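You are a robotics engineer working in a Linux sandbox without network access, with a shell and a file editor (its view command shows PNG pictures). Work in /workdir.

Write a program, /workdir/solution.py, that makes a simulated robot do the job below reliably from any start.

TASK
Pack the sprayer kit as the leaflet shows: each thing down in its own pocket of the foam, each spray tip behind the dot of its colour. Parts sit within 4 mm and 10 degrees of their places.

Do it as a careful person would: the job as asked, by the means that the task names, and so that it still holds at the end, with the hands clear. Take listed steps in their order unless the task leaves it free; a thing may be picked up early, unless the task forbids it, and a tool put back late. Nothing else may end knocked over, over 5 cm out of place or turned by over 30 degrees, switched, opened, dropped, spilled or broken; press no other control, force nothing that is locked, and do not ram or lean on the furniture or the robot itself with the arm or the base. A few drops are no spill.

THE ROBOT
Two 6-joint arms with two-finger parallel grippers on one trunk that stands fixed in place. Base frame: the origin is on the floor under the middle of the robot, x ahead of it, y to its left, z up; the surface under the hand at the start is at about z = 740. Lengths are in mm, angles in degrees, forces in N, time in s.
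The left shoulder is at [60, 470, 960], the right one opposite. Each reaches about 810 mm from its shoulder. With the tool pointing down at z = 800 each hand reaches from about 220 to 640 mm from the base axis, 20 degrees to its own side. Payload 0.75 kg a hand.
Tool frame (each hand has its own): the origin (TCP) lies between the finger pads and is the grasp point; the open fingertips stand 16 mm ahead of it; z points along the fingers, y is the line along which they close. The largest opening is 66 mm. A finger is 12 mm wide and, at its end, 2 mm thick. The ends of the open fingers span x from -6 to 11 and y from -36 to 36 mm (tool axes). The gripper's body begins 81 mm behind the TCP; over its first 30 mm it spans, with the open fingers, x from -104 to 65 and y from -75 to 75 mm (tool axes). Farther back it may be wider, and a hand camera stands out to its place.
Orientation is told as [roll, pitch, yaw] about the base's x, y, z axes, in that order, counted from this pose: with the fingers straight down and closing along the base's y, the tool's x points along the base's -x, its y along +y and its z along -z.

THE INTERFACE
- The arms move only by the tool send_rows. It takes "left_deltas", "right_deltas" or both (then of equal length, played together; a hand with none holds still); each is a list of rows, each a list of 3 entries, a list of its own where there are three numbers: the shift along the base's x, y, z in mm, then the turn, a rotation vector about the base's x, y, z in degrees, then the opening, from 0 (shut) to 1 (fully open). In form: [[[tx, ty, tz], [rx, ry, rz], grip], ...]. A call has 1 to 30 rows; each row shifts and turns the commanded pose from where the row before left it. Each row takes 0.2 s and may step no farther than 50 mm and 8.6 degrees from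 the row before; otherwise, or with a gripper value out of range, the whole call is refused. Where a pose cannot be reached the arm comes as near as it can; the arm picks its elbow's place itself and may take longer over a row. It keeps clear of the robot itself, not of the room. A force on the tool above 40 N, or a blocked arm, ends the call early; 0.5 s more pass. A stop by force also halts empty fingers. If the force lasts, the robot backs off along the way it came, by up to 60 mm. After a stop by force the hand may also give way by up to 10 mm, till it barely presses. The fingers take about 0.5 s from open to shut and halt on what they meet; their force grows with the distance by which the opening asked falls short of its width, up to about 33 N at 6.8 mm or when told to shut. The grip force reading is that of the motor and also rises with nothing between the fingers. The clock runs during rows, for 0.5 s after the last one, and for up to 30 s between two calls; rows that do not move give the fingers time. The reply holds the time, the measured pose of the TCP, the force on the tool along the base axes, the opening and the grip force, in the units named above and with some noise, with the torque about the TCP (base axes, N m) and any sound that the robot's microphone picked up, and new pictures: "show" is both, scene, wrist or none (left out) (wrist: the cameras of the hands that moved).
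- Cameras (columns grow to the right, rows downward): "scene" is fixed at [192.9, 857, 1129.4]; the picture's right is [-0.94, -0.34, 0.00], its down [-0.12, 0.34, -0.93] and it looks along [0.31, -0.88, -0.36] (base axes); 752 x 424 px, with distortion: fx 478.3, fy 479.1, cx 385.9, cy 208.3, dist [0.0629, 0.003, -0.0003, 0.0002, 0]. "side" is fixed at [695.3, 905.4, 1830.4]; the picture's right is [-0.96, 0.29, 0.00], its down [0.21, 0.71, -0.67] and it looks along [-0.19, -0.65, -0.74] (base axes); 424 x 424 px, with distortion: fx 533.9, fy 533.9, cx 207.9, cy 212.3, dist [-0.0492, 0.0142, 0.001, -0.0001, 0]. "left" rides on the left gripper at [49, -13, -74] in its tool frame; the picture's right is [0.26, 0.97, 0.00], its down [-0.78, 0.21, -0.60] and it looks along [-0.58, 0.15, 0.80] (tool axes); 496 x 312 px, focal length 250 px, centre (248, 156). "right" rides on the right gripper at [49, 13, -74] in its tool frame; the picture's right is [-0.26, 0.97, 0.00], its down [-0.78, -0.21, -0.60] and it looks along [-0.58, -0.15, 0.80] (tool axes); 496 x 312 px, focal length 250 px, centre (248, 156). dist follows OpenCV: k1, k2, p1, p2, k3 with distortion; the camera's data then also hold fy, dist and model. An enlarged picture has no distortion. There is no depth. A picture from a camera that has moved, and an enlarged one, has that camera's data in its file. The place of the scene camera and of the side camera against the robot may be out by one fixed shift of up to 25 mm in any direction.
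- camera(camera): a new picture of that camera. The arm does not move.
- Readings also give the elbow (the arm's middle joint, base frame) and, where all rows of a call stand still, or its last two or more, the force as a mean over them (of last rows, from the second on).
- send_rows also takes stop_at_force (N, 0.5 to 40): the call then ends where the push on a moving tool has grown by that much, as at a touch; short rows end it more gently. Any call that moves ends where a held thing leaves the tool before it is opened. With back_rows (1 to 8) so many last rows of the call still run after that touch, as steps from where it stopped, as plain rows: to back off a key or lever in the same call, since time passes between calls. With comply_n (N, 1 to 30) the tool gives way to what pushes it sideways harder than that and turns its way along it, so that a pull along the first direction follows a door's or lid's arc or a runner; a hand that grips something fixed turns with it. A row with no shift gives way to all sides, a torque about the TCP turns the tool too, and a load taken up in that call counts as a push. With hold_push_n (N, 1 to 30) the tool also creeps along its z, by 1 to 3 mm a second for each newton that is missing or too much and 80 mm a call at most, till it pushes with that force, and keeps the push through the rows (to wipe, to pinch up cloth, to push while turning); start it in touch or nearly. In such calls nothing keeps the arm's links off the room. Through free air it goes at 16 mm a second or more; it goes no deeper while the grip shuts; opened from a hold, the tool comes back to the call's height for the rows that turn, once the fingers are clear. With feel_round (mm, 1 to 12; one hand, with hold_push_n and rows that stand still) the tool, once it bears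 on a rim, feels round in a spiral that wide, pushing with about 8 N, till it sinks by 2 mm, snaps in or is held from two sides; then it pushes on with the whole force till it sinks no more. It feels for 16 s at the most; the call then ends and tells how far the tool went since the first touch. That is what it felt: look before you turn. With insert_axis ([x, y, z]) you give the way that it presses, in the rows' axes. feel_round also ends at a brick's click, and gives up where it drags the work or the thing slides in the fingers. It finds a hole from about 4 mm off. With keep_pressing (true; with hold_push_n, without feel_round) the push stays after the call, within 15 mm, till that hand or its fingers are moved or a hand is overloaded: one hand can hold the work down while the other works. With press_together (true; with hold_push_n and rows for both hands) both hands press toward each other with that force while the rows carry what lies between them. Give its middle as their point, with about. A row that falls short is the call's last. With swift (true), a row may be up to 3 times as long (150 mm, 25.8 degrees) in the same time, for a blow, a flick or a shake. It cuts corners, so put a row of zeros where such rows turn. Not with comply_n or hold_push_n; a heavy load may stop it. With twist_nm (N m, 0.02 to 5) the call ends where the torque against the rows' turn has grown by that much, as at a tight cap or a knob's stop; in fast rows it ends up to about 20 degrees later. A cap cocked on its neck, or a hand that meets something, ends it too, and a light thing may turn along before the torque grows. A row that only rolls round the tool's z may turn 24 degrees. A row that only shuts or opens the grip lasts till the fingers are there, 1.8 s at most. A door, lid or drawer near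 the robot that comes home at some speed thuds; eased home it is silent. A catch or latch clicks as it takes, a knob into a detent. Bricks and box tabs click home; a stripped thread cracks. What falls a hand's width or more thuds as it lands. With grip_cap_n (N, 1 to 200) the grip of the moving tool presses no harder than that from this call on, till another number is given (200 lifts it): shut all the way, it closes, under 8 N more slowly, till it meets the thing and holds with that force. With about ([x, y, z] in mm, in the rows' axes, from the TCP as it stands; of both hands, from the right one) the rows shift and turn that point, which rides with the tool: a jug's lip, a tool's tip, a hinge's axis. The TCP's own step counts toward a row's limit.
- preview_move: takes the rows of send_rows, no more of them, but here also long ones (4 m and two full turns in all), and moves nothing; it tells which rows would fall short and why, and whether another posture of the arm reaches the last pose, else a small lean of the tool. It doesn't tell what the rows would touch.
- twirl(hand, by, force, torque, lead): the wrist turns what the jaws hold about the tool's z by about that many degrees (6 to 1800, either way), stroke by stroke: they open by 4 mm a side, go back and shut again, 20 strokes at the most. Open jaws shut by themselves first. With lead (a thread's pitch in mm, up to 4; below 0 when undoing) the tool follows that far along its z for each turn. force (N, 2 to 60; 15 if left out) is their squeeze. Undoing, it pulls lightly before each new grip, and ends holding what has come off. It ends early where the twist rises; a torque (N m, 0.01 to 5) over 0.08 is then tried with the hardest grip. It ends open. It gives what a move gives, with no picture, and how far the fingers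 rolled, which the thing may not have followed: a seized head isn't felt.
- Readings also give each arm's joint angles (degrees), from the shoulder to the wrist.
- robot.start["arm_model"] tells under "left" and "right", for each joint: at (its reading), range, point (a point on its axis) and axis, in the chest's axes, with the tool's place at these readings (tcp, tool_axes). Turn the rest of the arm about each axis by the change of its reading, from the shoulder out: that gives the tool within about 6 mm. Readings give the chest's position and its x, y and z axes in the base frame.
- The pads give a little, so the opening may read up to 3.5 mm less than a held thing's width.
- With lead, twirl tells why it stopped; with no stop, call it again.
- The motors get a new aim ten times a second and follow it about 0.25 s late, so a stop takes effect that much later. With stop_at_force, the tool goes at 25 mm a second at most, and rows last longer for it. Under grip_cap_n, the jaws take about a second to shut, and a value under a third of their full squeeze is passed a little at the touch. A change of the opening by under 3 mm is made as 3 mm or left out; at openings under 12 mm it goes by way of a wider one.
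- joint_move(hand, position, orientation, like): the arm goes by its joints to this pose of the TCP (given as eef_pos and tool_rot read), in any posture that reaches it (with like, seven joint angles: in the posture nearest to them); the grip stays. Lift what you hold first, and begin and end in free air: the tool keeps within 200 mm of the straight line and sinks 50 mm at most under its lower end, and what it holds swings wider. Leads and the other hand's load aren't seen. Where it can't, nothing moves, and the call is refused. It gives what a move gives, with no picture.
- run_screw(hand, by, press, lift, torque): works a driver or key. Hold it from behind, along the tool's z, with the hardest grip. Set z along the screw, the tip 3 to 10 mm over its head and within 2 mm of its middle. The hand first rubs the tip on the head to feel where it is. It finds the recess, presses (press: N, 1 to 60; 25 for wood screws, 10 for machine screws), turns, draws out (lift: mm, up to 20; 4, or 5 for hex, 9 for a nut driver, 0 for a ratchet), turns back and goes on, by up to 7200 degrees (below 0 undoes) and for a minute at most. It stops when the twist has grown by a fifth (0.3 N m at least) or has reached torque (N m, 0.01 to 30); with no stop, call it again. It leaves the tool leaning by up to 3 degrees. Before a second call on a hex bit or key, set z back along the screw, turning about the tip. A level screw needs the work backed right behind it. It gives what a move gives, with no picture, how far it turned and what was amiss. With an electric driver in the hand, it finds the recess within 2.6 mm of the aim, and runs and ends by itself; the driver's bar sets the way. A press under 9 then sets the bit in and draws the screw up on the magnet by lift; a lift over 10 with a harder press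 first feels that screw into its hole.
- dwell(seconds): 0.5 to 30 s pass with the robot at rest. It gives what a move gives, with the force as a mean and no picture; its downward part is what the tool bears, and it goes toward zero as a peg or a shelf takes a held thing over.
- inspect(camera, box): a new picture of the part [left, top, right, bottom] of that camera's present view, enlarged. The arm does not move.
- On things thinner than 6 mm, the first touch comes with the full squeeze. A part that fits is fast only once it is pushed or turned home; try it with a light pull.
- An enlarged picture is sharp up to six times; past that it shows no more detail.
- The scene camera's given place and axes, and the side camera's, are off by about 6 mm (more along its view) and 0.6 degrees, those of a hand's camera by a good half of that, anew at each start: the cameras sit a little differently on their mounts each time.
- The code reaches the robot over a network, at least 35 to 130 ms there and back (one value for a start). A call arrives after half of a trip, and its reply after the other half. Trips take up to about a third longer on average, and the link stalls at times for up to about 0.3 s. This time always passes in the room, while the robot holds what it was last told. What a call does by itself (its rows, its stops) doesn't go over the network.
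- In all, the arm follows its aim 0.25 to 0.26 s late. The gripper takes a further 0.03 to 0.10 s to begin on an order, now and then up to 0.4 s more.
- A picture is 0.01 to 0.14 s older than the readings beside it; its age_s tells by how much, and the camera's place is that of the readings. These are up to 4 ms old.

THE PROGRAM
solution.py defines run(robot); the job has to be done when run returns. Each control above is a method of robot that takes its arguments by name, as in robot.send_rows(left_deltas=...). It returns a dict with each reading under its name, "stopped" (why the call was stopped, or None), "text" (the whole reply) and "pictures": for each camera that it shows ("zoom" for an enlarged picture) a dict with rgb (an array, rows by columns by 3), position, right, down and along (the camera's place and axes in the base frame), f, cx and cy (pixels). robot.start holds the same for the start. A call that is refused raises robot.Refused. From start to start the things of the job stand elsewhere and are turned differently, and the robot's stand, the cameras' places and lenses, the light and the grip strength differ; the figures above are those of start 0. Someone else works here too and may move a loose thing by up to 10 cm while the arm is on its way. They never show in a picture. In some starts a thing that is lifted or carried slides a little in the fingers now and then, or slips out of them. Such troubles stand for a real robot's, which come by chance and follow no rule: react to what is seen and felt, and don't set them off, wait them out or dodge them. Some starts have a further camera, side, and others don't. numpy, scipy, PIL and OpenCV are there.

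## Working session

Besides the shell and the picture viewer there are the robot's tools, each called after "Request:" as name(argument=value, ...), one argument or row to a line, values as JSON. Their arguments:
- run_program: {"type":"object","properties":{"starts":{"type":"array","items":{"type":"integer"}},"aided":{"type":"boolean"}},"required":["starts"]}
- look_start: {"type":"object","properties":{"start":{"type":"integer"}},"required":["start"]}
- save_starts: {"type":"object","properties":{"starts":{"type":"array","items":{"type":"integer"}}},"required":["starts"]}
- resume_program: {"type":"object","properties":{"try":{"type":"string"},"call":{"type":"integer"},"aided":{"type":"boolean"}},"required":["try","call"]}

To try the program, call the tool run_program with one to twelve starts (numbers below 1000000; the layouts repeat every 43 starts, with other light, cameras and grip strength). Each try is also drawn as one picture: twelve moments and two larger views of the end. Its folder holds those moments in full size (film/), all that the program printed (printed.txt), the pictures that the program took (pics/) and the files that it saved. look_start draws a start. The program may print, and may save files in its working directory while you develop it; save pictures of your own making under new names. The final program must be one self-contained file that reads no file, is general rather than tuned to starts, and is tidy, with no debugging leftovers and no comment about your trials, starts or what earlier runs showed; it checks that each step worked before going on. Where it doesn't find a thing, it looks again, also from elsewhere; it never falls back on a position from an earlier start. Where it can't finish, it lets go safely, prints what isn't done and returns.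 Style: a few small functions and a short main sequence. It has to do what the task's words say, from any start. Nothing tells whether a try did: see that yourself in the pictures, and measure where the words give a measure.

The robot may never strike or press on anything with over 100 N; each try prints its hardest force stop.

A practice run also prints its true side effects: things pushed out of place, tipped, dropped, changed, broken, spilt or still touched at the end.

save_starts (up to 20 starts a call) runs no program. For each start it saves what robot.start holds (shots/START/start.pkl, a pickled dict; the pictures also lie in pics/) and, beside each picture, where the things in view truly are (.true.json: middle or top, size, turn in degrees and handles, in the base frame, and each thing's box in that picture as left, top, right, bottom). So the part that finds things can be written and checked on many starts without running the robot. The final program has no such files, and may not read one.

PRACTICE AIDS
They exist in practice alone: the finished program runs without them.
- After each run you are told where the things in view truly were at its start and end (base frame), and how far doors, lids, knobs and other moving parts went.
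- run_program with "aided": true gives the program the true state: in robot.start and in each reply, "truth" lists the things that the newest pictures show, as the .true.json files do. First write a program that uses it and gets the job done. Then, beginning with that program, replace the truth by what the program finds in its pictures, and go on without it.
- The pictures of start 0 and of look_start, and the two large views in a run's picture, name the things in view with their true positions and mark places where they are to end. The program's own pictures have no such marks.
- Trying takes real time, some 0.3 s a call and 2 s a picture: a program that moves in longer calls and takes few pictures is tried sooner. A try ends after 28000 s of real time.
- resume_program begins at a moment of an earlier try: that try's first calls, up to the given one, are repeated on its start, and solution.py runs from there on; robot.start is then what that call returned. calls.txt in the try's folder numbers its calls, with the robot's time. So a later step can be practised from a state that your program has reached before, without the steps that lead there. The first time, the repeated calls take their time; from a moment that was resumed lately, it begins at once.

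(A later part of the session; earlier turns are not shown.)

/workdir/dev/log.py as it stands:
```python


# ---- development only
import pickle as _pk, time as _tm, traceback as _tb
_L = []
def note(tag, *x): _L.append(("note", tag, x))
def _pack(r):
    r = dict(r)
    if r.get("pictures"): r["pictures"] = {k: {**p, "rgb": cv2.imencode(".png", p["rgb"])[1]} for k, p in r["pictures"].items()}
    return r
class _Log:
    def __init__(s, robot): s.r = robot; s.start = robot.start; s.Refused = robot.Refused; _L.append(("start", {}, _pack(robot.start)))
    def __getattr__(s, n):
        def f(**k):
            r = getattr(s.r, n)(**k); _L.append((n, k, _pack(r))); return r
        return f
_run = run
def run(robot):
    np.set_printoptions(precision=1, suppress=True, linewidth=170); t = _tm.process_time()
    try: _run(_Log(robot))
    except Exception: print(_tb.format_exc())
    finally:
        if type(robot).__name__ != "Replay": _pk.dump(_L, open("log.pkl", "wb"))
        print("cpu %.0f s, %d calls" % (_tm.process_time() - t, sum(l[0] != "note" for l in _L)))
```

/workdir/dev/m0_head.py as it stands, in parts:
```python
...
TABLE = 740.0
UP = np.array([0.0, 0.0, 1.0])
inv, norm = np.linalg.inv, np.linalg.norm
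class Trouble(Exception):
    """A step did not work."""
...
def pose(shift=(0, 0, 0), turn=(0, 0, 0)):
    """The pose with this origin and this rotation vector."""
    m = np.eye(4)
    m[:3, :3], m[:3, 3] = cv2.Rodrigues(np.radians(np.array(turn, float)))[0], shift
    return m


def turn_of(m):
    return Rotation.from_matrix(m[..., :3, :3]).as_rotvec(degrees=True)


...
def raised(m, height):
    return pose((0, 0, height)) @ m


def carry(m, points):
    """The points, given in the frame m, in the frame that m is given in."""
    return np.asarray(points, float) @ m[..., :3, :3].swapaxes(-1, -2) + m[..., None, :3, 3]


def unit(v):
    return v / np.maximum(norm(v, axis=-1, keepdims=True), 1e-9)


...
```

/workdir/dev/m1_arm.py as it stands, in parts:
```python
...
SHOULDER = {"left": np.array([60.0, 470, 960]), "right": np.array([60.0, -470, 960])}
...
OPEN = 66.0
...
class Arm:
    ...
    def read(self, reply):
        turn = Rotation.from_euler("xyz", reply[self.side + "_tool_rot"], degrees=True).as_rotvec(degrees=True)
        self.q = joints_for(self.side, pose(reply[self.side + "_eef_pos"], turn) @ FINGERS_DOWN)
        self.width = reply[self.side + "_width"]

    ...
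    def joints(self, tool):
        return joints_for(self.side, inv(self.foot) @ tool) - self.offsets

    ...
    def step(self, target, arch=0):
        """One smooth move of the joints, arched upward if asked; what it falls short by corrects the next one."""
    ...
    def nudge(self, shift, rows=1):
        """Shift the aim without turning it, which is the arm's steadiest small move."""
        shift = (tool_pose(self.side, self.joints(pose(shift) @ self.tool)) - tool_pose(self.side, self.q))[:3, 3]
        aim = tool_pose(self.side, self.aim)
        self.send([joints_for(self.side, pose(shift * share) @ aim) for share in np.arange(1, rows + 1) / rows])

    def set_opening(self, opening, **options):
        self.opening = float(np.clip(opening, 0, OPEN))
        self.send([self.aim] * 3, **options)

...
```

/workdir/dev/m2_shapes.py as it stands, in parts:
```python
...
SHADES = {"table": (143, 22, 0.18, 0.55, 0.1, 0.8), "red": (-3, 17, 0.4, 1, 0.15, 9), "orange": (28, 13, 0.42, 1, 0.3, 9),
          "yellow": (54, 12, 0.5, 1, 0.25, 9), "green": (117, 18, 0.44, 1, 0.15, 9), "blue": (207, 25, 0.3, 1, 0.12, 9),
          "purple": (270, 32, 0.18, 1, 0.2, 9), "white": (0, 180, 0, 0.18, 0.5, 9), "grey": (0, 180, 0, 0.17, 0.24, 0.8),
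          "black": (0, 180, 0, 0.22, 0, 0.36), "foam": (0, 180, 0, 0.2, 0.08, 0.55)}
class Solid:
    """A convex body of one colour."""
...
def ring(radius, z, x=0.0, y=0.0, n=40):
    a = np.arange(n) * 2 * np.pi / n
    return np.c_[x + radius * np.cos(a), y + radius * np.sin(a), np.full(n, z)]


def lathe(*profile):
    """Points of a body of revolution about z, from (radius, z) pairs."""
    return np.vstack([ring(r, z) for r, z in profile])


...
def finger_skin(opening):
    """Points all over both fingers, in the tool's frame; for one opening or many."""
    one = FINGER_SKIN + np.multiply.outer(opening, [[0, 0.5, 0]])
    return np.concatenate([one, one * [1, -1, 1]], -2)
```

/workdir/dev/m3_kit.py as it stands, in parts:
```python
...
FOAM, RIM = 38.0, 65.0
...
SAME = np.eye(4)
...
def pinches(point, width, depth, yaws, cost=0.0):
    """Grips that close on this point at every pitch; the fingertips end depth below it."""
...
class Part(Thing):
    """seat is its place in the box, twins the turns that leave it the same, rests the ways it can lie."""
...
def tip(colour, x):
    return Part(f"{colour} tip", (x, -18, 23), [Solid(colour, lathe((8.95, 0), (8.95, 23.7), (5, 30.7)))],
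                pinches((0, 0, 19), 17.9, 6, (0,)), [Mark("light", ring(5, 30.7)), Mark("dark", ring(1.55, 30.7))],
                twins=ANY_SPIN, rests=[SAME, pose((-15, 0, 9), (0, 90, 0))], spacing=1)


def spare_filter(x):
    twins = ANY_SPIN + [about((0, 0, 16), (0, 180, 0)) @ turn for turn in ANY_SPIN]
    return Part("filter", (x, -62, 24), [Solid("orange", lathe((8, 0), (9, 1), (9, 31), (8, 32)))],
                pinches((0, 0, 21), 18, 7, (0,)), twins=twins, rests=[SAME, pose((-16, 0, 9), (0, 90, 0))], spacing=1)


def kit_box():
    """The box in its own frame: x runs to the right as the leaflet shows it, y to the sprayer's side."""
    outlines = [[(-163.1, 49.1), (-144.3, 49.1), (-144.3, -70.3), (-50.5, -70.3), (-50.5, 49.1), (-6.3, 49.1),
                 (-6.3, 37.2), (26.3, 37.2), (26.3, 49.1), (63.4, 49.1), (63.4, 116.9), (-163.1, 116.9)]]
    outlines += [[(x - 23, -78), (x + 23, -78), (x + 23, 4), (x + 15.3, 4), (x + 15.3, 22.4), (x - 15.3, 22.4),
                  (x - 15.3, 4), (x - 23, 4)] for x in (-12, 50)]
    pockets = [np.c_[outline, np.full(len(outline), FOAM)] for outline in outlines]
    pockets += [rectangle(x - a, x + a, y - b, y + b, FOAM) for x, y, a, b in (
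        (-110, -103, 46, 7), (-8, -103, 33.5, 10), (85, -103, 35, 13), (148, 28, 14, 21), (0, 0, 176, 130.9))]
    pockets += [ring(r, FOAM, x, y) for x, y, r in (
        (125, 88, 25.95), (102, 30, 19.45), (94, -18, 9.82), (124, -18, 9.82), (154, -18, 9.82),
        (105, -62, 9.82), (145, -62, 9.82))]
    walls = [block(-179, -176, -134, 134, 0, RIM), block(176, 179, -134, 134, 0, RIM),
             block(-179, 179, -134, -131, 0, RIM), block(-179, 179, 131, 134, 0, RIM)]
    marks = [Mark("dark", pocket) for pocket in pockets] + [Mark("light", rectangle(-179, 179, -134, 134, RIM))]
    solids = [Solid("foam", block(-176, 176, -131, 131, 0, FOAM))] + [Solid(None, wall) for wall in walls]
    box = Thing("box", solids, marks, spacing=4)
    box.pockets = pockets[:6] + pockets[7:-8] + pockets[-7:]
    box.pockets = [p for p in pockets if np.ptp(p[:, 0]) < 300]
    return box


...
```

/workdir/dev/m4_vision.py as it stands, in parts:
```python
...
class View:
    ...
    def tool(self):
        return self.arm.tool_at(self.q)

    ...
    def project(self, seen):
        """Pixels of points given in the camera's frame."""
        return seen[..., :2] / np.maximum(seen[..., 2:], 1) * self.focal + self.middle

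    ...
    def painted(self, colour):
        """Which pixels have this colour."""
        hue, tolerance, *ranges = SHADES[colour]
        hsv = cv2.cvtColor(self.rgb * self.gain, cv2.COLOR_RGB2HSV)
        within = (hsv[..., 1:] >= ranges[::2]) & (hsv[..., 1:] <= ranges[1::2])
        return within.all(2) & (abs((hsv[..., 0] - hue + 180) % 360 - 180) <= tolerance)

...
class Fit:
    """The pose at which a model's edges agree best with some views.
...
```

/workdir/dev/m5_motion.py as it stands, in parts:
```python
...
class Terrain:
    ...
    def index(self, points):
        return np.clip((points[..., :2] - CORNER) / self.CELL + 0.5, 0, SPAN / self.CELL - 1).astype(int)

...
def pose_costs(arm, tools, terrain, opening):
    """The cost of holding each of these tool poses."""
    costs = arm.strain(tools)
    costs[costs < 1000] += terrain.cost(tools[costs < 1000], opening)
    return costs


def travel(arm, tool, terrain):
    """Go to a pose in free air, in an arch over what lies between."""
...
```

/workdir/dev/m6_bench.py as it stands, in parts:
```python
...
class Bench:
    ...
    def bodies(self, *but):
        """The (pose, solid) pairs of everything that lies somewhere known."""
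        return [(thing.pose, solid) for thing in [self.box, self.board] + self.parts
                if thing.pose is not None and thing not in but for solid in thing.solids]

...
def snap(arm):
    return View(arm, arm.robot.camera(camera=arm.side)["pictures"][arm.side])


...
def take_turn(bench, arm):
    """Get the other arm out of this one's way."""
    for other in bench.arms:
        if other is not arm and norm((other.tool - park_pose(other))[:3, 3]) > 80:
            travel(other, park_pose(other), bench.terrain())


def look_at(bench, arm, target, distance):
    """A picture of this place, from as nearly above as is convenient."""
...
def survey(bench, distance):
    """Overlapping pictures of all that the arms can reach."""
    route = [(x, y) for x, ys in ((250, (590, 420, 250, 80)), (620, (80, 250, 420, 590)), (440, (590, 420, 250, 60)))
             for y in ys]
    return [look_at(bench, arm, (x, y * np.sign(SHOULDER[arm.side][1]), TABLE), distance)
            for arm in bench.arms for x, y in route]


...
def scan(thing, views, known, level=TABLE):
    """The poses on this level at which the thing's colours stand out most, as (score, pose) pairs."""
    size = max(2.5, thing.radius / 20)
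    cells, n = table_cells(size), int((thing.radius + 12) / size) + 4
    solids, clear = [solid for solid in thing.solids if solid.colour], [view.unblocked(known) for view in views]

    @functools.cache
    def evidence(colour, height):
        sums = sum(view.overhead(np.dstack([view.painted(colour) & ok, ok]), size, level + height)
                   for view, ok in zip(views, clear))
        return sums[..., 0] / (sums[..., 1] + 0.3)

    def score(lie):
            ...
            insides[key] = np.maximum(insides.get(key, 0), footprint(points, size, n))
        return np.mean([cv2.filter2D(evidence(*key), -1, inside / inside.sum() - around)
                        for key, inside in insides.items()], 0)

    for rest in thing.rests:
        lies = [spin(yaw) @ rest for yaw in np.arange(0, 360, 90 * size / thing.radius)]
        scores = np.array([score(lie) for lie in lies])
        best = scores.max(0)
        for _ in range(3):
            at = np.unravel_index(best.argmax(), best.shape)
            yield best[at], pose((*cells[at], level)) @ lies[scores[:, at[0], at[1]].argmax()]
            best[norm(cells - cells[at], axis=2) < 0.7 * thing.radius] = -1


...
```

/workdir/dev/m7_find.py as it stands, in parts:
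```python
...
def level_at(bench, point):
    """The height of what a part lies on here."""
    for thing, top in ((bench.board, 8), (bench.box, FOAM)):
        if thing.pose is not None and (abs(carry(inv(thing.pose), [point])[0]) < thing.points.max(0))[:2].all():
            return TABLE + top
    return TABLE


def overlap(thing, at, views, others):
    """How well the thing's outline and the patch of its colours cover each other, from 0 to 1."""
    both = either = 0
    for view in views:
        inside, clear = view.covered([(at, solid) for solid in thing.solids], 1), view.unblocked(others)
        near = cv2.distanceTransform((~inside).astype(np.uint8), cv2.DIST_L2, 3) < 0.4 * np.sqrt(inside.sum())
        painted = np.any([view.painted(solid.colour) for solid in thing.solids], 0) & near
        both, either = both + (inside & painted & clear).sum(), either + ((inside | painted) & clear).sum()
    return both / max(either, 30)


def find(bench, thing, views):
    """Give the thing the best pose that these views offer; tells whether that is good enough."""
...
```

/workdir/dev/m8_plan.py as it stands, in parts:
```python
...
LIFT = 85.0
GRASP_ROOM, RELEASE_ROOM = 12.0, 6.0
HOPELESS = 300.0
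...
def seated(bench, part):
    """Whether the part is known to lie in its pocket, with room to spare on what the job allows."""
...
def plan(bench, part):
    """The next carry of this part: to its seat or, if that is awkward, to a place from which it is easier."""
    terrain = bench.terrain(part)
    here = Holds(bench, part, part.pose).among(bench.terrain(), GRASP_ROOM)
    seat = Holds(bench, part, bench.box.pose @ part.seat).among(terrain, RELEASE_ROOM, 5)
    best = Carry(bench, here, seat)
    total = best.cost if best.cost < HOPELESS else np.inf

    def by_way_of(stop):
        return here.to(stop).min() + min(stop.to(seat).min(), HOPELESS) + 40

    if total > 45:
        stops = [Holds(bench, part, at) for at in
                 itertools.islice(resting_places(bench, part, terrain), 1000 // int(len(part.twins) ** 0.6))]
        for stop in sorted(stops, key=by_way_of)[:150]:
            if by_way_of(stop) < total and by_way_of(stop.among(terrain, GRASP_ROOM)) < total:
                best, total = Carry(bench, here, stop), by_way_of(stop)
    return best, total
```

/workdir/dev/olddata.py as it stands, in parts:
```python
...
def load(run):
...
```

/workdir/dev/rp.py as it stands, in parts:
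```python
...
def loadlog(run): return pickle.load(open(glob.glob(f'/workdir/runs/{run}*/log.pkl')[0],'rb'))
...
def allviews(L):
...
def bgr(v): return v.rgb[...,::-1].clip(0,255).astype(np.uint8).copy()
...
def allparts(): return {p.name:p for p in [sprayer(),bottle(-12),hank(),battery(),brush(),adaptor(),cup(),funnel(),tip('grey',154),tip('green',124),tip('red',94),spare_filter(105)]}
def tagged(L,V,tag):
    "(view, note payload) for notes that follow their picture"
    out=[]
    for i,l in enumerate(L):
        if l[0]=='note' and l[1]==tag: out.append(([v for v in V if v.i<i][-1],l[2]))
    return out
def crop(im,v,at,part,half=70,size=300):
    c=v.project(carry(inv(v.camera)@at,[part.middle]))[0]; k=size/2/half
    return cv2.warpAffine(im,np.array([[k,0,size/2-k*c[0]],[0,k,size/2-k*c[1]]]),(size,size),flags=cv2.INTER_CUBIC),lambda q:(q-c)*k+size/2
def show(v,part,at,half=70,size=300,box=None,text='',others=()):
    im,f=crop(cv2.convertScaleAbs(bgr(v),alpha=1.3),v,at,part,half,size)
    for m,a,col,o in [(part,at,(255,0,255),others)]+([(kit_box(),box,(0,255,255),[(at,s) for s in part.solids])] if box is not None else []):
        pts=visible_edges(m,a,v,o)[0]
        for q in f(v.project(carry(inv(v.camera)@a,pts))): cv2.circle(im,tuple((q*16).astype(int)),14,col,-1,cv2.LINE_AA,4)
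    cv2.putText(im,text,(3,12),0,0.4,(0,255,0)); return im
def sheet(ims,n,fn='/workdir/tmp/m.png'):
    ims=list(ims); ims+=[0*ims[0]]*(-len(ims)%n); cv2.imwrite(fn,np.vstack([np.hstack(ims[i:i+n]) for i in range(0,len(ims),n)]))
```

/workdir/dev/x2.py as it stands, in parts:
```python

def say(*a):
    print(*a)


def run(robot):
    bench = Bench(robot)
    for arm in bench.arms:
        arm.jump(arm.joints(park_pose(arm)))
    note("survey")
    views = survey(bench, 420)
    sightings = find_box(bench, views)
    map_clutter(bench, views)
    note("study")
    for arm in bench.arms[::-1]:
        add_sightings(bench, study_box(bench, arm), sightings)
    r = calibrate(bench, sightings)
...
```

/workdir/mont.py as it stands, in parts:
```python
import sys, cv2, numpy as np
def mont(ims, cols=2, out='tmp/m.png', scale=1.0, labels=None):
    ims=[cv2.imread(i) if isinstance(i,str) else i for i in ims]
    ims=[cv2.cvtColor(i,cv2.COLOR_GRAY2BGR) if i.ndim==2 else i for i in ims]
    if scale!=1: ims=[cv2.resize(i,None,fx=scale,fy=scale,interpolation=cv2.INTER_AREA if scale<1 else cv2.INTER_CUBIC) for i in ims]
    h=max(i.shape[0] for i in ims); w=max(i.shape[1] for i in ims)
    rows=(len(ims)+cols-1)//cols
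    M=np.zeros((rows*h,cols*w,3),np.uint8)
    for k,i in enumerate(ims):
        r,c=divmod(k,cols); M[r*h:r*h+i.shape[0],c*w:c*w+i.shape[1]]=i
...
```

View /workdir/tmp/m.png

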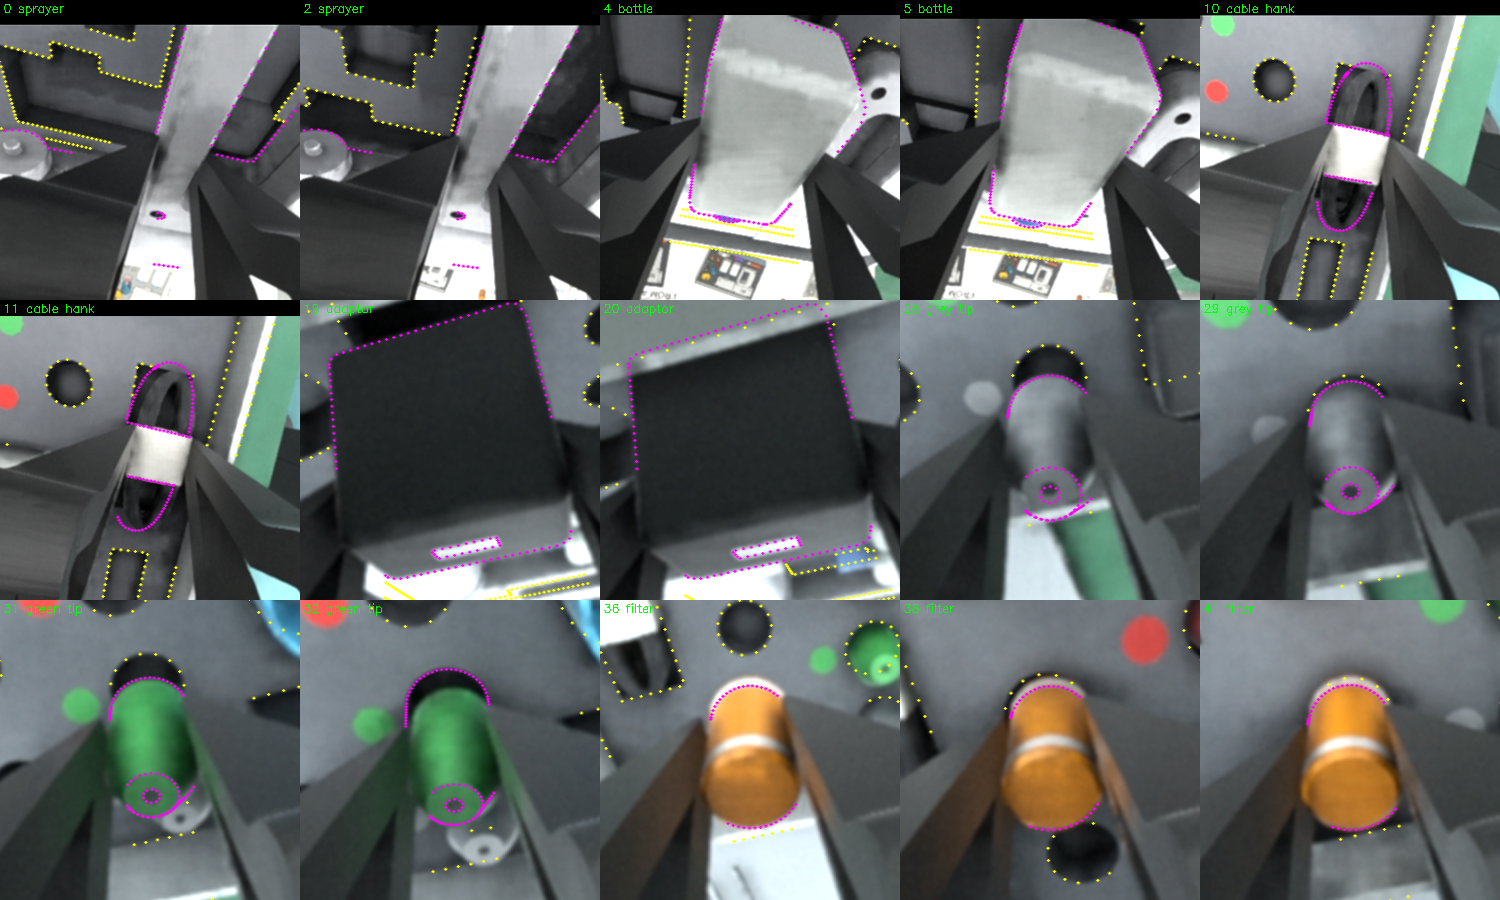

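```bash
cd /workdir && grep -E "^      \[|^[a-z]|short" runs/021_start7/printed.txt | sed 's/  */ /g' | awk '/^[a-z]/{printf "\n%s: ",$1} /^ \[/{gsub(/[\[\]]/,""); printf "(%s %s %s|%s) ",$1,$2,$3,$5} /short/{printf "short %s",$2}' | cut -c1-420
cat > tmp/h2.py <<'E'
exec(open('/workdir/dev/rp.py').read())
L=loadlog('021'); b,V=allviews(L); P=allparts(); H=tagged(L,V,'close'); ims=[]
for i in (0,1,6,7,12,13,18,19,24,25):
    v,(n,_,at)=H[i]; ims.append(show(v,P[n],at,half=200 if n in('sprayer','bottle') else 70 if 'hank' in n else 50,text=f'{i} {n}'))
H=tagged(L,V,'after')
for i in (1,3,6,9,13):
    v,(n,at,bx)=H[i]; ims.append(show(v,P[n],at,half=120 if n in('sprayer','bottle') else 70 if 'hank' in n else 50,text=f'{i} {n}',box=bx))
sheet(ims,5)
E
python3 tmp/h2.py && echo ok
```

```text
sprayer: (-0.5 0.5 -34.1|2.4) (-1.2 1.8 -33.1|3.9) (0.2 0.1 -28.7|2.0) (0.1 0.2 -28.|3.8) (-0. 0.6 -25.3|3.6) (-0.3 0.7 -23.|3.8) (-0.1 0.8 -21.1|4.4) (0.5 -0. -18.|3.8) (0.4 -0.1 -15.2|3.5) (0.5 -0.2 -13.5|4.3) (1.2 -1.1 -8.|1.3) (1.2 -1. -4.7|0.5) (0. 0.1 -3.1|1.4) (-0.5 0.6 -3.|3.3) (-1.1 1. -2.5|4.8) (-1.1 0.9 -1.5|5.3) short -0.0
bottle: (2.4 -1. -27.2|2.2) (2.1 -1.1 -25.|2.5) (1. -0.3 -22.4|2.4) (0.1 -1. -20.7|3.1) (-0.1 -0.3 -17.8|2.8) (-0.2 -0. -16.3|3.8) (-0.3 0.2 -16.2|6.2) (-0.5 0.5 -16.1|8.6) (-0.8 0.7 -15.8|10.8) short 15.8
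bottle: (0.4 -1.7 -25.|-1.7) (1. -1.9 -21.2|-3.0) (0.4 0.4 -19.|-2.7) (0.2 0.9 -18.5|-0.7) (0.1 1.1 -18.2|1.5) (0.1 1.5 -17.9|3.7) (0.6 1.7 -17.1|5.4) (1.6 2.2 -14.6|5.4) (2.3 1.5 -9.|2.3) (2. 1.2 -5.8|1.6) (2.1 1. -4.9|3.2) (2. 1.1 -4.8|5.6) (1.3 1.5 -4.|7.4) (1. 1.7 -3.6|9.5) short 3.5
cable: (-0.6 0.6 -18.7|2.6) (-1.4 1.5 -18.2|4.6) (-0.9 1.1 -15.1|4.0) (-1.2 0.9 -13.8|5.2) (-1.3 0.7 -13.|6.9) (-1.3 0.6 -13.|9.4) short 7.5
battery: (1.7 1.6 -9.8|-2.3) (2.3 2.1 -6.1|-3.6) short 0.8
brush: (-0.2 -0.6 -13.2|0.7) (0.6 -1.1 -9.8|-0.2) (0.8 -0.6 -8.3|0.8) (0.3 -0.3 -8.1|3.1) (-0.4 0.2 -3.1|0.6) (-0.3 0.1 -1.3|1.0) short -0.1
adaptor: (0.1 -0.1 -28.1|1.3) (0.2 -0.4 -25.|0.7) (0.1 -0.4 -23.5|1.6) (0.6 -0.3 -21.2|1.9) (0.3 -0.4 -21.|4.2) (0.3 -0.8 -16.6|2.3) (0.8 -0.9 -13.8|1.9) (1. -0.8 -11.5|2.2) (0.9 -0.9 -9.7|2.9) (1. -1.1 -6.1|1.8) (0.7 -0.9 -5.3|3.5) (0.7 -0.8 -2.8|3.4) (0.6 -0.8 -2.4|5.5) (0.2 -1.3 -1.9|7.3) (-0.1 -1.6 -1.6|8.8) (-0.4 -1.8 -1.4|10.1) short 0.8
cup: (0.1 -0.3 -25.7|-0.4) (-0.4 -0.6 -23.6|0.0) (0.7 0.1 -20.8|-0.3) (0.8 0.1 -17.4|-1.1) (0.7 -0.1 -15.4|-0.6) (0.6 -0.3 -12.8|-0.7) (0.1 -0.5 -11.8|0.7) (0.3 -0.6 -8.2|-0.3) (0.2 -0.5 -5.9|-0.1) (0.2 -0.5 -3.1|-0.4) (-0. -0.5 -0.9|-0.1) (-0.1 -0.5 -0.6|1.0) short 0.6
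funnel: (-0.4 0.4 -24.8|-0.1) (-1.8 -0.6 -25.2|2.8) (-2.2 -1.6 -24.1|4.2) (0.8 -0.4 -17.6|0.2) (0.8 -0.5 -16.9|2.0) (0.3 -0.9 -16.7|4.3) (0.2 -0.8 -14.|4.1) (-0.2 -1. -12.9|5.5) (-0.4 -0.8 -9.8|4.9) (1.3 0.1 -5.9|3.5) (1.4 0.6 -2.7|2.9) (1.3 0.4 -1.3|4.0) (-0.2 -0.3 -1.2|5.6) (-0.5 -0.6 -1.5|7.6) (-0.7 -0.7 -1.5|9.6) short 1.5
grey: (-0.1 1.8 -14.8|4.0) (-0.7 1.4 -15.|6.7) (-0.7 1.3 -15.|9.2) short 12.3
green: (0.5 -0.6 -21.8|-0.2) (0.6 -0.3 -19.3|-0.2) (1.5 0.4 -17.5|0.5) (1.4 0.3 -17.4|2.9) (1. -0. -17.3|5.3) (0.8 -1.2 -9.3|-0.2) (-0.1 -1.2 -7.2|0.2) (-0.1 -1.3 -5.4|0.7) short -0.0
red: (0.4 -0.2 -22.4|0.9) (0.4 -0.5 -20.7|1.7) (0.2 -0.7 -17.7|1.2) (-0.3 -1.3 -16.6|2.6) (-0.4 -1.2 -16.5|5.0) (-0.4 -1.2 -16.4|7.3) (-0.5 -1.7 -16.2|9.6) short 13.8
filter: (-1.1 -0.8 -24.8|1.8) (-2.1 -1.8 -24.8|4.2) (-1.9 -1.3 -23.|4.9) (-1.8 -1.3 -22.9|7.4) (0.8 0.1 -18.1|5.0) (0.9 -0.2 -16.2|5.6) (0.8 -0.5 -13.8|5.7) (0.6 -0.8 -11.7|6.1) (0.4 -0.8 -11.3|7.2) short 0.6
filter: (-0.3 -0.2 -21.8|-0.3) (-0.4 -0.2 -20.4|0.8) (-0.5 -0.2 -20.1|3.0) (-0.6 -0.1 -20.|5.4) (0.3 0.5 -12.|-0.0) (0.2 0.4 -11.1|1.6) (0.3 0.3 -10.6|3.5) (0.2 0.2 -10.5|5.8) (-0.1 0.1 -10.|7.6) (-0.2 -0.2 -9.9|9.4) short 1.2
cpu: 
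ok
```

View /workdir/tmp/m.png

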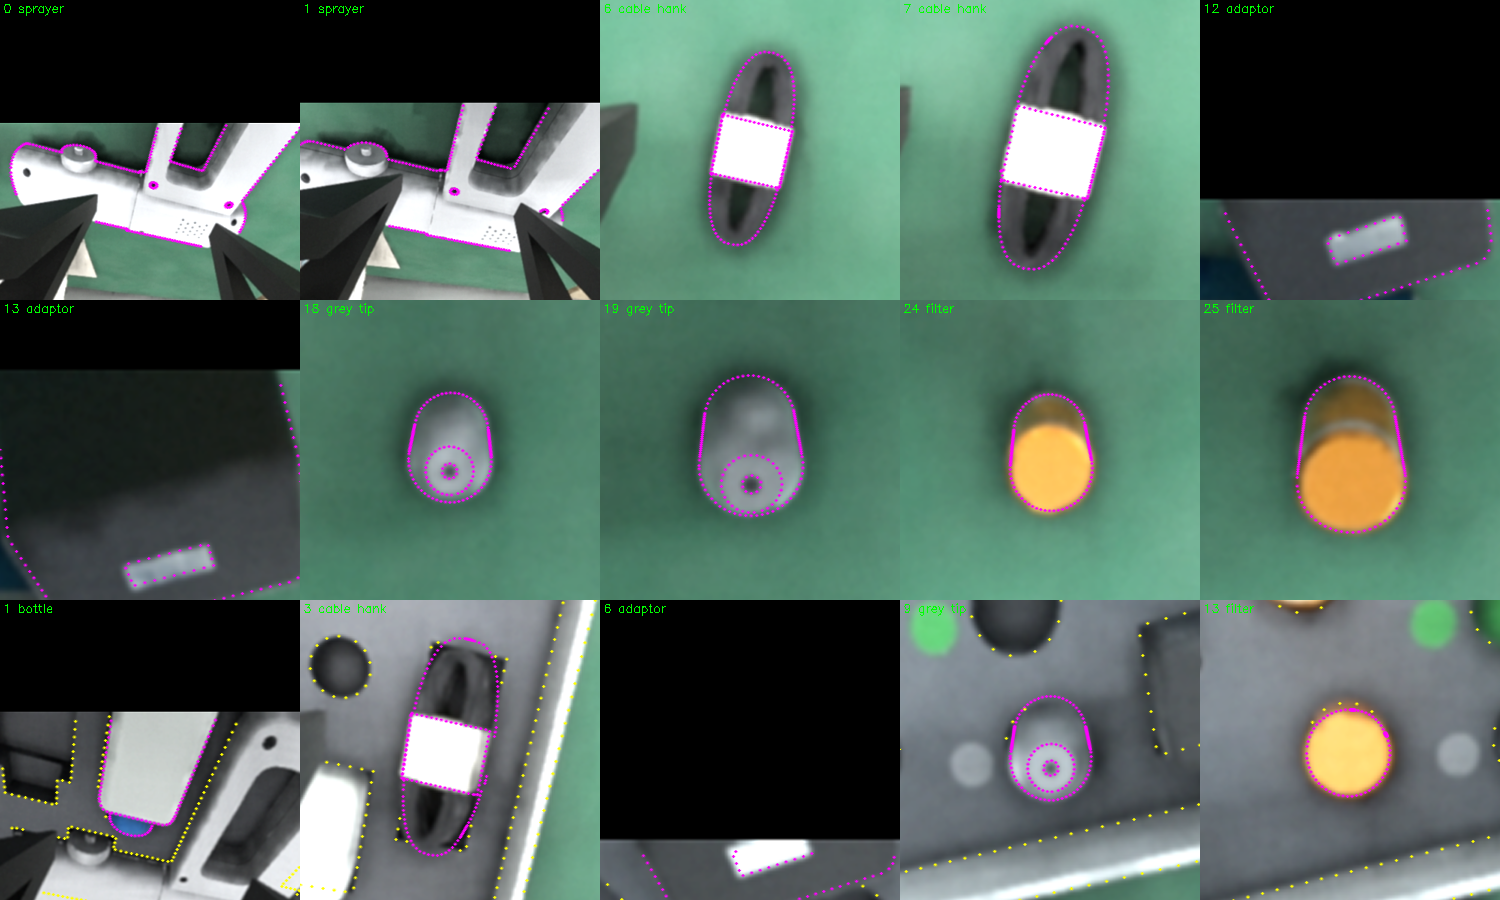

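```bash
cd /workdir && cat > tmp/h3.py <<'E'
exec(open('/workdir/dev/rp.py').read())
L=loadlog('021'); b,V=allviews(L); P=allparts(); C=tagged(L,V,'close'); H=tagged(L,V,'held'); ims=[]
def toolat(i):
    r=[l for l in L[:i] if l[0]=='send_rows'][-1][2]; a=b.arms[1]; a.read(r); return a.tool
for ci,hi in ((25,36),(27,39)):
    v,(n,_,at)=C[ci]; vh,_=H[hi]
    g=[i for i in range(v.i,vh.i) if L[i][0]=='send_rows' and 'grip_cap_n' in L[i][1]][0]
    held=inv(toolat(g+1))@at; held[1,3]+=0; 
    for vv,a in ((v,at),(vh,vh.tool@held)):
        im,f=crop(bgr(vv),vv,a,P[n],55 if vv is vh else 35,600)
        for z in (0,4,8,24,28,32):
            for q in f(vv.project(carry(inv(vv.camera)@a,ring(9,z,n=24)))): cv2.circle(im,tuple((q*16).astype(int)),20,(255,0,255) if z in (0,32) else (255,255,0),-1,cv2.LINE_AA,4)
        ims.append(im)
sheet(ims,2)
E
python3 tmp/h3.py && echo ok
```

```text
ok
```

View /workdir/tmp/m.png

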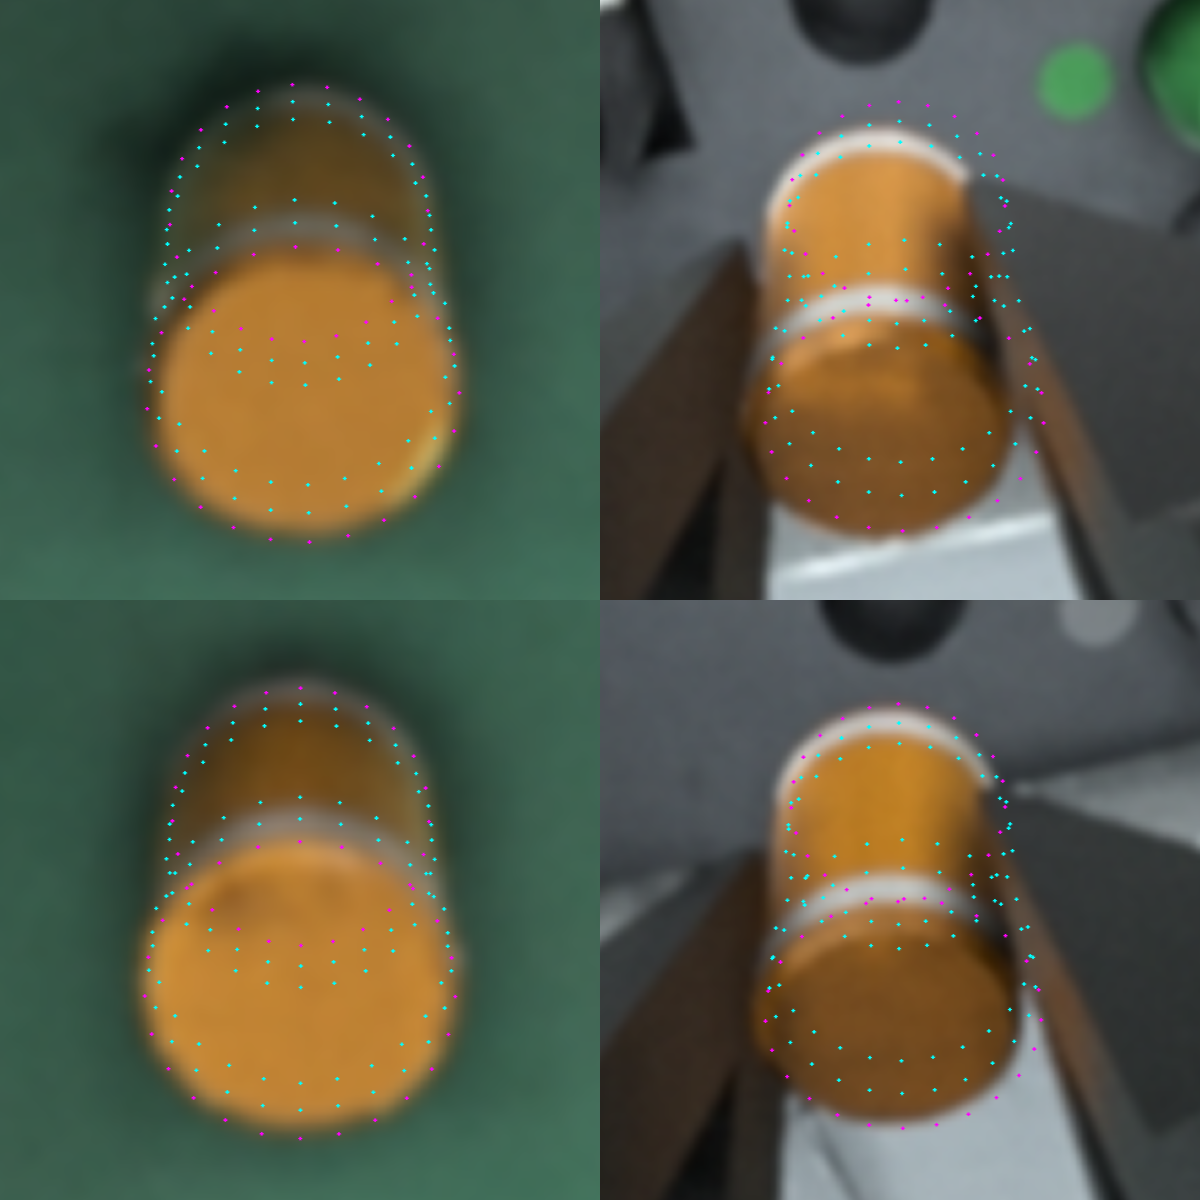

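```bash
cd /workdir && python3 - <<'E'
p='/workdir/dev/m3_kit.py'; s=open(p).read()
s=s.replace('''    return Part("filter", (x, -62, 24), [Solid("orange", lathe((8, 0), (9, 1), (9, 31), (8, 32)))],
                pinches((0, 0, 21), 18, 7, (0,)), twins=twins, rests=[SAME, pose((-16, 0, 9), (0, 90, 0))], spacing=1)
''','''    solids = [Solid("orange", lathe((7.6, 0), (8.4, 0.8), (8.4, 31.2), (7.6, 32)))]
    solids += [Solid("light", lathe((9, z), (9, z + 3.5))) for z in (2, 26.5)]
    return Part("filter", (x, -62, 24), solids, pinches((0, 0, 21), 18, 7, (0,)), twins=twins,
                rests=[SAME, pose((-16, 0, 9), (0, 90, 0))], spacing=1)
''').replace("    box.pockets = pockets[:6] + pockets[7:-8] + pockets[-7:]\n","").replace("(x, -18, 23)","(x, -18, 24.5)")
open(p,'w').write(s)
p='/workdir/dev/m6_bench.py'; s=open(p).read()
s=s.replace("[solid for solid in thing.solids if solid.colour]","[solid for solid in thing.solids if solid.colour in SHADES]")
open(p,'w').write(s)
p='/workdir/dev/m7_find.py'; s=open(p).read()
s=s.replace("np.any([view.painted(solid.colour) for solid in thing.solids], 0)","np.any([view.painted(colour) for colour in SHADES.keys() & {s.colour for s in thing.solids}], 0)")
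s+='''

def search(bench, part):
    """Look for a part around the place where it was last seen, then all over the table."""
    arm = min(bench.arms, key=lambda arm: norm(SHOULDER[arm.side] - part.last_place))
    around = [part.last_place * [1, 1, 0] + point for point in ring(70, TABLE, n=4)]
    note("search", part.name)
    if not (find(bench, part, [look_at(bench, arm, place, 330) for place in around])
            or find(bench, part, survey(bench, 380))):
        raise Trouble(f"the {part.name} is nowhere to be seen")
'''
open(p,'w').write(s)
E
cat > dev/m9_work.py <<'E'


# ---------------------------------------------------------------- picking and putting

def reach(arm, tool, tolerance=1.5):
    """Go to a nearby pose, and again if the arm comes to rest off it."""
    for _ in range(3):
        arm.step(arm.joints(tool))
        if norm((arm.tool - tool)[:3, 3]) < tolerance and norm(turn_of(inv(arm.tool) @ tool)) < tolerance / 3:
            return


def lookout(arm, tool, height, terrain):
    """A pose at this height over a grasp, from which the camera has the grasp in the middle of its picture."""
    heading = unit(np.cross(tool[:3, 1], UP))
    tools = np.array([pose(height * (UP + share * heading)) @ tool for share in np.arange(-1.2, 1.3, 0.2)])
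    seen = carry(inv(tools @ arm.lens), [tool[:3, 3]])[:, 0]
    return tools[(pose_costs(arm, tools, terrain, OPEN) + 100 * (unit(seen)[:, 1] + 0.1) ** 2).argmin()]


def look_closely(bench, part, views):
    """Correct the part's pose from pictures taken near it."""
    fit = Fit(part, part.pose, views, (8, 8, 3, 1, 1, 8), (8, 5, 3, 2, 1), bench.bodies(part))
    say("  close q %.2f n %d" % (fit.quality, fit.count), fit.change)
    note("close", part.name, part.pose, fit.pose)
    if fit.quality < 0.5:
        part.pose, part.last_place = None, part.place
        raise Trouble(f"the {part.name} is not where it was")
    part.pose = fit.pose


def pick(bench, part, way):
    arm, grip, terrain = way.arm, way.grip, bench.terrain()
    take_turn(bench, arm)
    part.pose, arm.opening = way.start, OPEN
    travel(arm, lookout(arm, part.pose @ grip.tool, LIFT, terrain), terrain)
    look_closely(bench, part, [snap(arm)])
    reach(arm, lookout(arm, part.pose @ grip.tool, 45, terrain), 4)
    look_closely(bench, part, [snap(arm)])
    arm.opening = min(grip.width + GRASP_ROOM, OPEN)
    reach(arm, raised(part.pose @ grip.tool, 35), 3)
    reach(arm, part.pose @ grip.tool)
    arm.set_opening(0, grip_cap_n=part.squeeze)
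    view = snap(arm)
    fit = Fit(part, part.pose, [view], (2, 2, 0.1, 0.2, 0.2, 3), (3, 2, 1, 1), bench.bodies(part))
    say("  grip %.1f/%.1f q %.2f n %d" % (arm.width, grip.width, fit.quality, fit.count), fit.change,
        (inv(part.pose @ grip.tool) @ arm.tool)[:3, 3])
    note("grip", part.name, part.pose, fit.pose)
    part.pose, part.last_place = None, part.place
    if not -4 < arm.width - grip.width < 2:
        raise Trouble(f"the fingers did not close properly on the {part.name}")
    arm.load, part.held, part.way = part, inv(view.tool) @ fit.pose, way
    arm.step(arm.joints(raised(arm.tool, LIFT)))
    look_at_load(bench, arm)


def look_at_load(bench, arm):
    """Notice whether the part has shifted in the fingers; gives the picture."""
    view, part = snap(arm), arm.load
    same, moved = (Fit(part, view.tool @ part.held, [view], slack, reaches, axes=view.tool, pivot=view.tool[:3, 3])
                   for slack, reaches in (((0.05,) * 6, (1, 1)), ((4, 0.5, 4, 1, 8, 1), (6, 4, 2, 1, 1))))
    say("  held q %.2f n %d | q %.2f n %d" % (same.quality, same.count, moved.quality, moved.count), moved.change)
    note("held", part.name, same.pose, moved.pose)
    if moved.quality > max(same.quality + 0.15, 0.5):
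        part.held = inv(view.tool) @ moved.pose
    return view


def box_as_seen(bench, views, others):
    """The box's pose as the arm that took these pictures has it in this posture."""
    fit = Fit(bench.box, bench.box.pose, views, (3, 3, 2, 0.2, 0.2, 0.7), (6, 4, 2, 1), bench.bodies(bench.box) + others,
              axes=bench.box.pose, pivot=views[-1].tool[:3, 3])
    say("  box  q %.2f n %d" % (fit.quality, fit.count), fit.change)
    note("box", fit.pose)
    if fit.quality < 0.5:
        return bench.box.pose
    change = inv(bench.box.pose) @ fit.pose
    move_box(bench, bench.box.pose @ pose(change[:3, 3] * [1, 1, 0], turn_of(change) * UP))
    return fit.pose


def move_box(bench, to):
    """Note that the box, and what lies in it, has moved."""
    change = to @ inv(bench.box.pose)
    for part in bench.parts:
        if part.pose is not None and level_at(bench, part.place) == TABLE + FOAM:
            part.pose = change @ part.pose
    bench.box.pose = to


def lower(arm, tool, floor, patience):
    """Creep down to this height over the tool pose, till the arm lags that far; tells how far short it ends."""
    lag, trace = 0.0, ""
    while lag < patience:
        error = np.append(tool[:2, 3], floor) - arm.tool[:3, 3]
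        trace += "(%.1f %.1f %.1f|%.0f)" % (*error, lag)
        if error[2] > -1:
            break
        arm.nudge([*(0.5 * error[:2]), -2])
        lag = max(lag + arm.tool[2, 3] - floor + error[2] + 2, 0)
    say("    ", trace, turn_of(tool @ inv(arm.tool)))
    return arm.tool[2, 3] - floor


def put(bench, arm):
    part = arm.load
    way, terrain = part.way, bench.terrain()
    goal, level = inv(bench.box.pose) @ way.goal, level_at(bench, way.goal[:3, 3])
    depth = max(level - carry(way.goal, part.points)[:, 2].min(), 0)

    def aim():
        view = look_at_load(bench, arm)
        box = box_as_seen(bench, [view], [(view.tool @ part.held, solid) for solid in part.solids])
        tool = box @ goal @ inv(part.held)
        gap = carry(tool, finger_skin(arm.width))[:, 2].min() - level - carry(box @ inv(bench.box.pose), tool[:3, 3:].T)[0, 2] + tool[2, 3]
        return tool, tool[2, 3] + max(0.5 - gap, 0)

    travel(arm, raised(way.goal @ inv(part.held), LIFT), terrain)
    tool, floor = aim()
    for attempt in range(8):
        reach(arm, raised(tool, depth + 16))
        tool, floor = aim()
        offset = pose(np.append(bench.dice.normal(0, 0.2 * attempt, 2), 0))
        arm.step(arm.joints(offset @ raised(tool, depth + 7)))
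        if lower(arm, offset @ tool, tool[2, 3] + depth - 3, 7) < 1.5:
            break
    say("  tries", attempt + 1, "short %.1f" % lower(arm, tool, floor, 10))
    note("down", part.name); snap(arm)
    arm.set_opening(way.grip.width + RELEASE_ROOM)
    arm.load, part.pose = None, bench.box.pose @ goal
    arm.step(arm.joints(raised(arm.tool, 30)))
    arm.opening = OPEN
    arm.step(arm.joints(lookout(arm, tool, 45, terrain)))
    views = [snap(arm)]
    arm.step(arm.joints(raised(tool, LIFT)))
    box = box_as_seen(bench, views, [])
    fits = [Fit(part, box @ goal, views, slack, reaches, bench.bodies(part))
            for slack, reaches in (((0.3, 0.3, 0.1, 0.1, 0.1, 0.3), (2, 1, 1)), ((3, 3, 6, 6, 6, 3), (8, 5, 3, 2, 1)))]
    say("  after", *("q %.2f n %d" % (fit.quality, fit.count) for fit in fits), fits[1].change)
    note("after", part.name, fits[0].pose, fits[1].pose, box)


def back_off(bench):
    """After a mishap: notice a lost load, free empty fingers, and lift the hands."""
    for arm in bench.arms:
        if arm.load and arm.width < arm.load.way.grip.width - 5:
            arm.load.last_place, arm.load = arm.tool[:3, 3], None
        if not arm.load:
            arm.set_opening(max(arm.opening, arm.width + RELEASE_ROOM))
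        if arm.tool[2, 3] < TABLE + LIFT + 30:
            arm.step(arm.joints(raised(arm.tool, TABLE + LIFT + 40 - arm.tool[2, 3])))


def pack(bench, part):
    """Get a part into its pocket, by way of other places and through mishaps if need be."""
    for _ in range(12):
        try:
            holding = [arm for arm in bench.arms if arm.load]
            if holding:
                put(bench, holding[0])
            elif part.pose is None:
                search(bench, part)
            elif seated(bench, part):
                return
            else:
                way, total = plan(bench, part)
                say(part.name, way.arm.side, "cost %.0f total %.0f pitch %.0f" % (way.cost, total, np.degrees(np.arccos(-way.grip.tool[2, 2]))))
                if way.cost >= HOPELESS:
                    return
                pick(bench, part, way)
        except Trouble as trouble:
            say("TROUBLE", trouble)
            back_off(bench)
E
python3 - <<'E'
p='/workdir/dev/x2.py'; s=open(p).read()
a=s.index("        for _ in range(3):"); b=s.index("    for arm in bench.arms:\n        travel(arm, park_pose")
s=s[:a]+"        pack(bench, part)\n"+s[b:]
s=s.replace('''def say(*a):
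    print(*a)
''','''def say(*a):
    with open("say.txt", "a") as f:
        print(*a, file=f)
    if a[0] == "TROUBLE":
        print(*a)
''')
open(p,'w').write(s)
E
sed -i 's/    best = Carry(bench, here, seat)/    best = Carry(bench, here, seat)/' dev/m8_plan.py
./build.sh dev/x2.py dev/log.py
```

```text
(no output)
```

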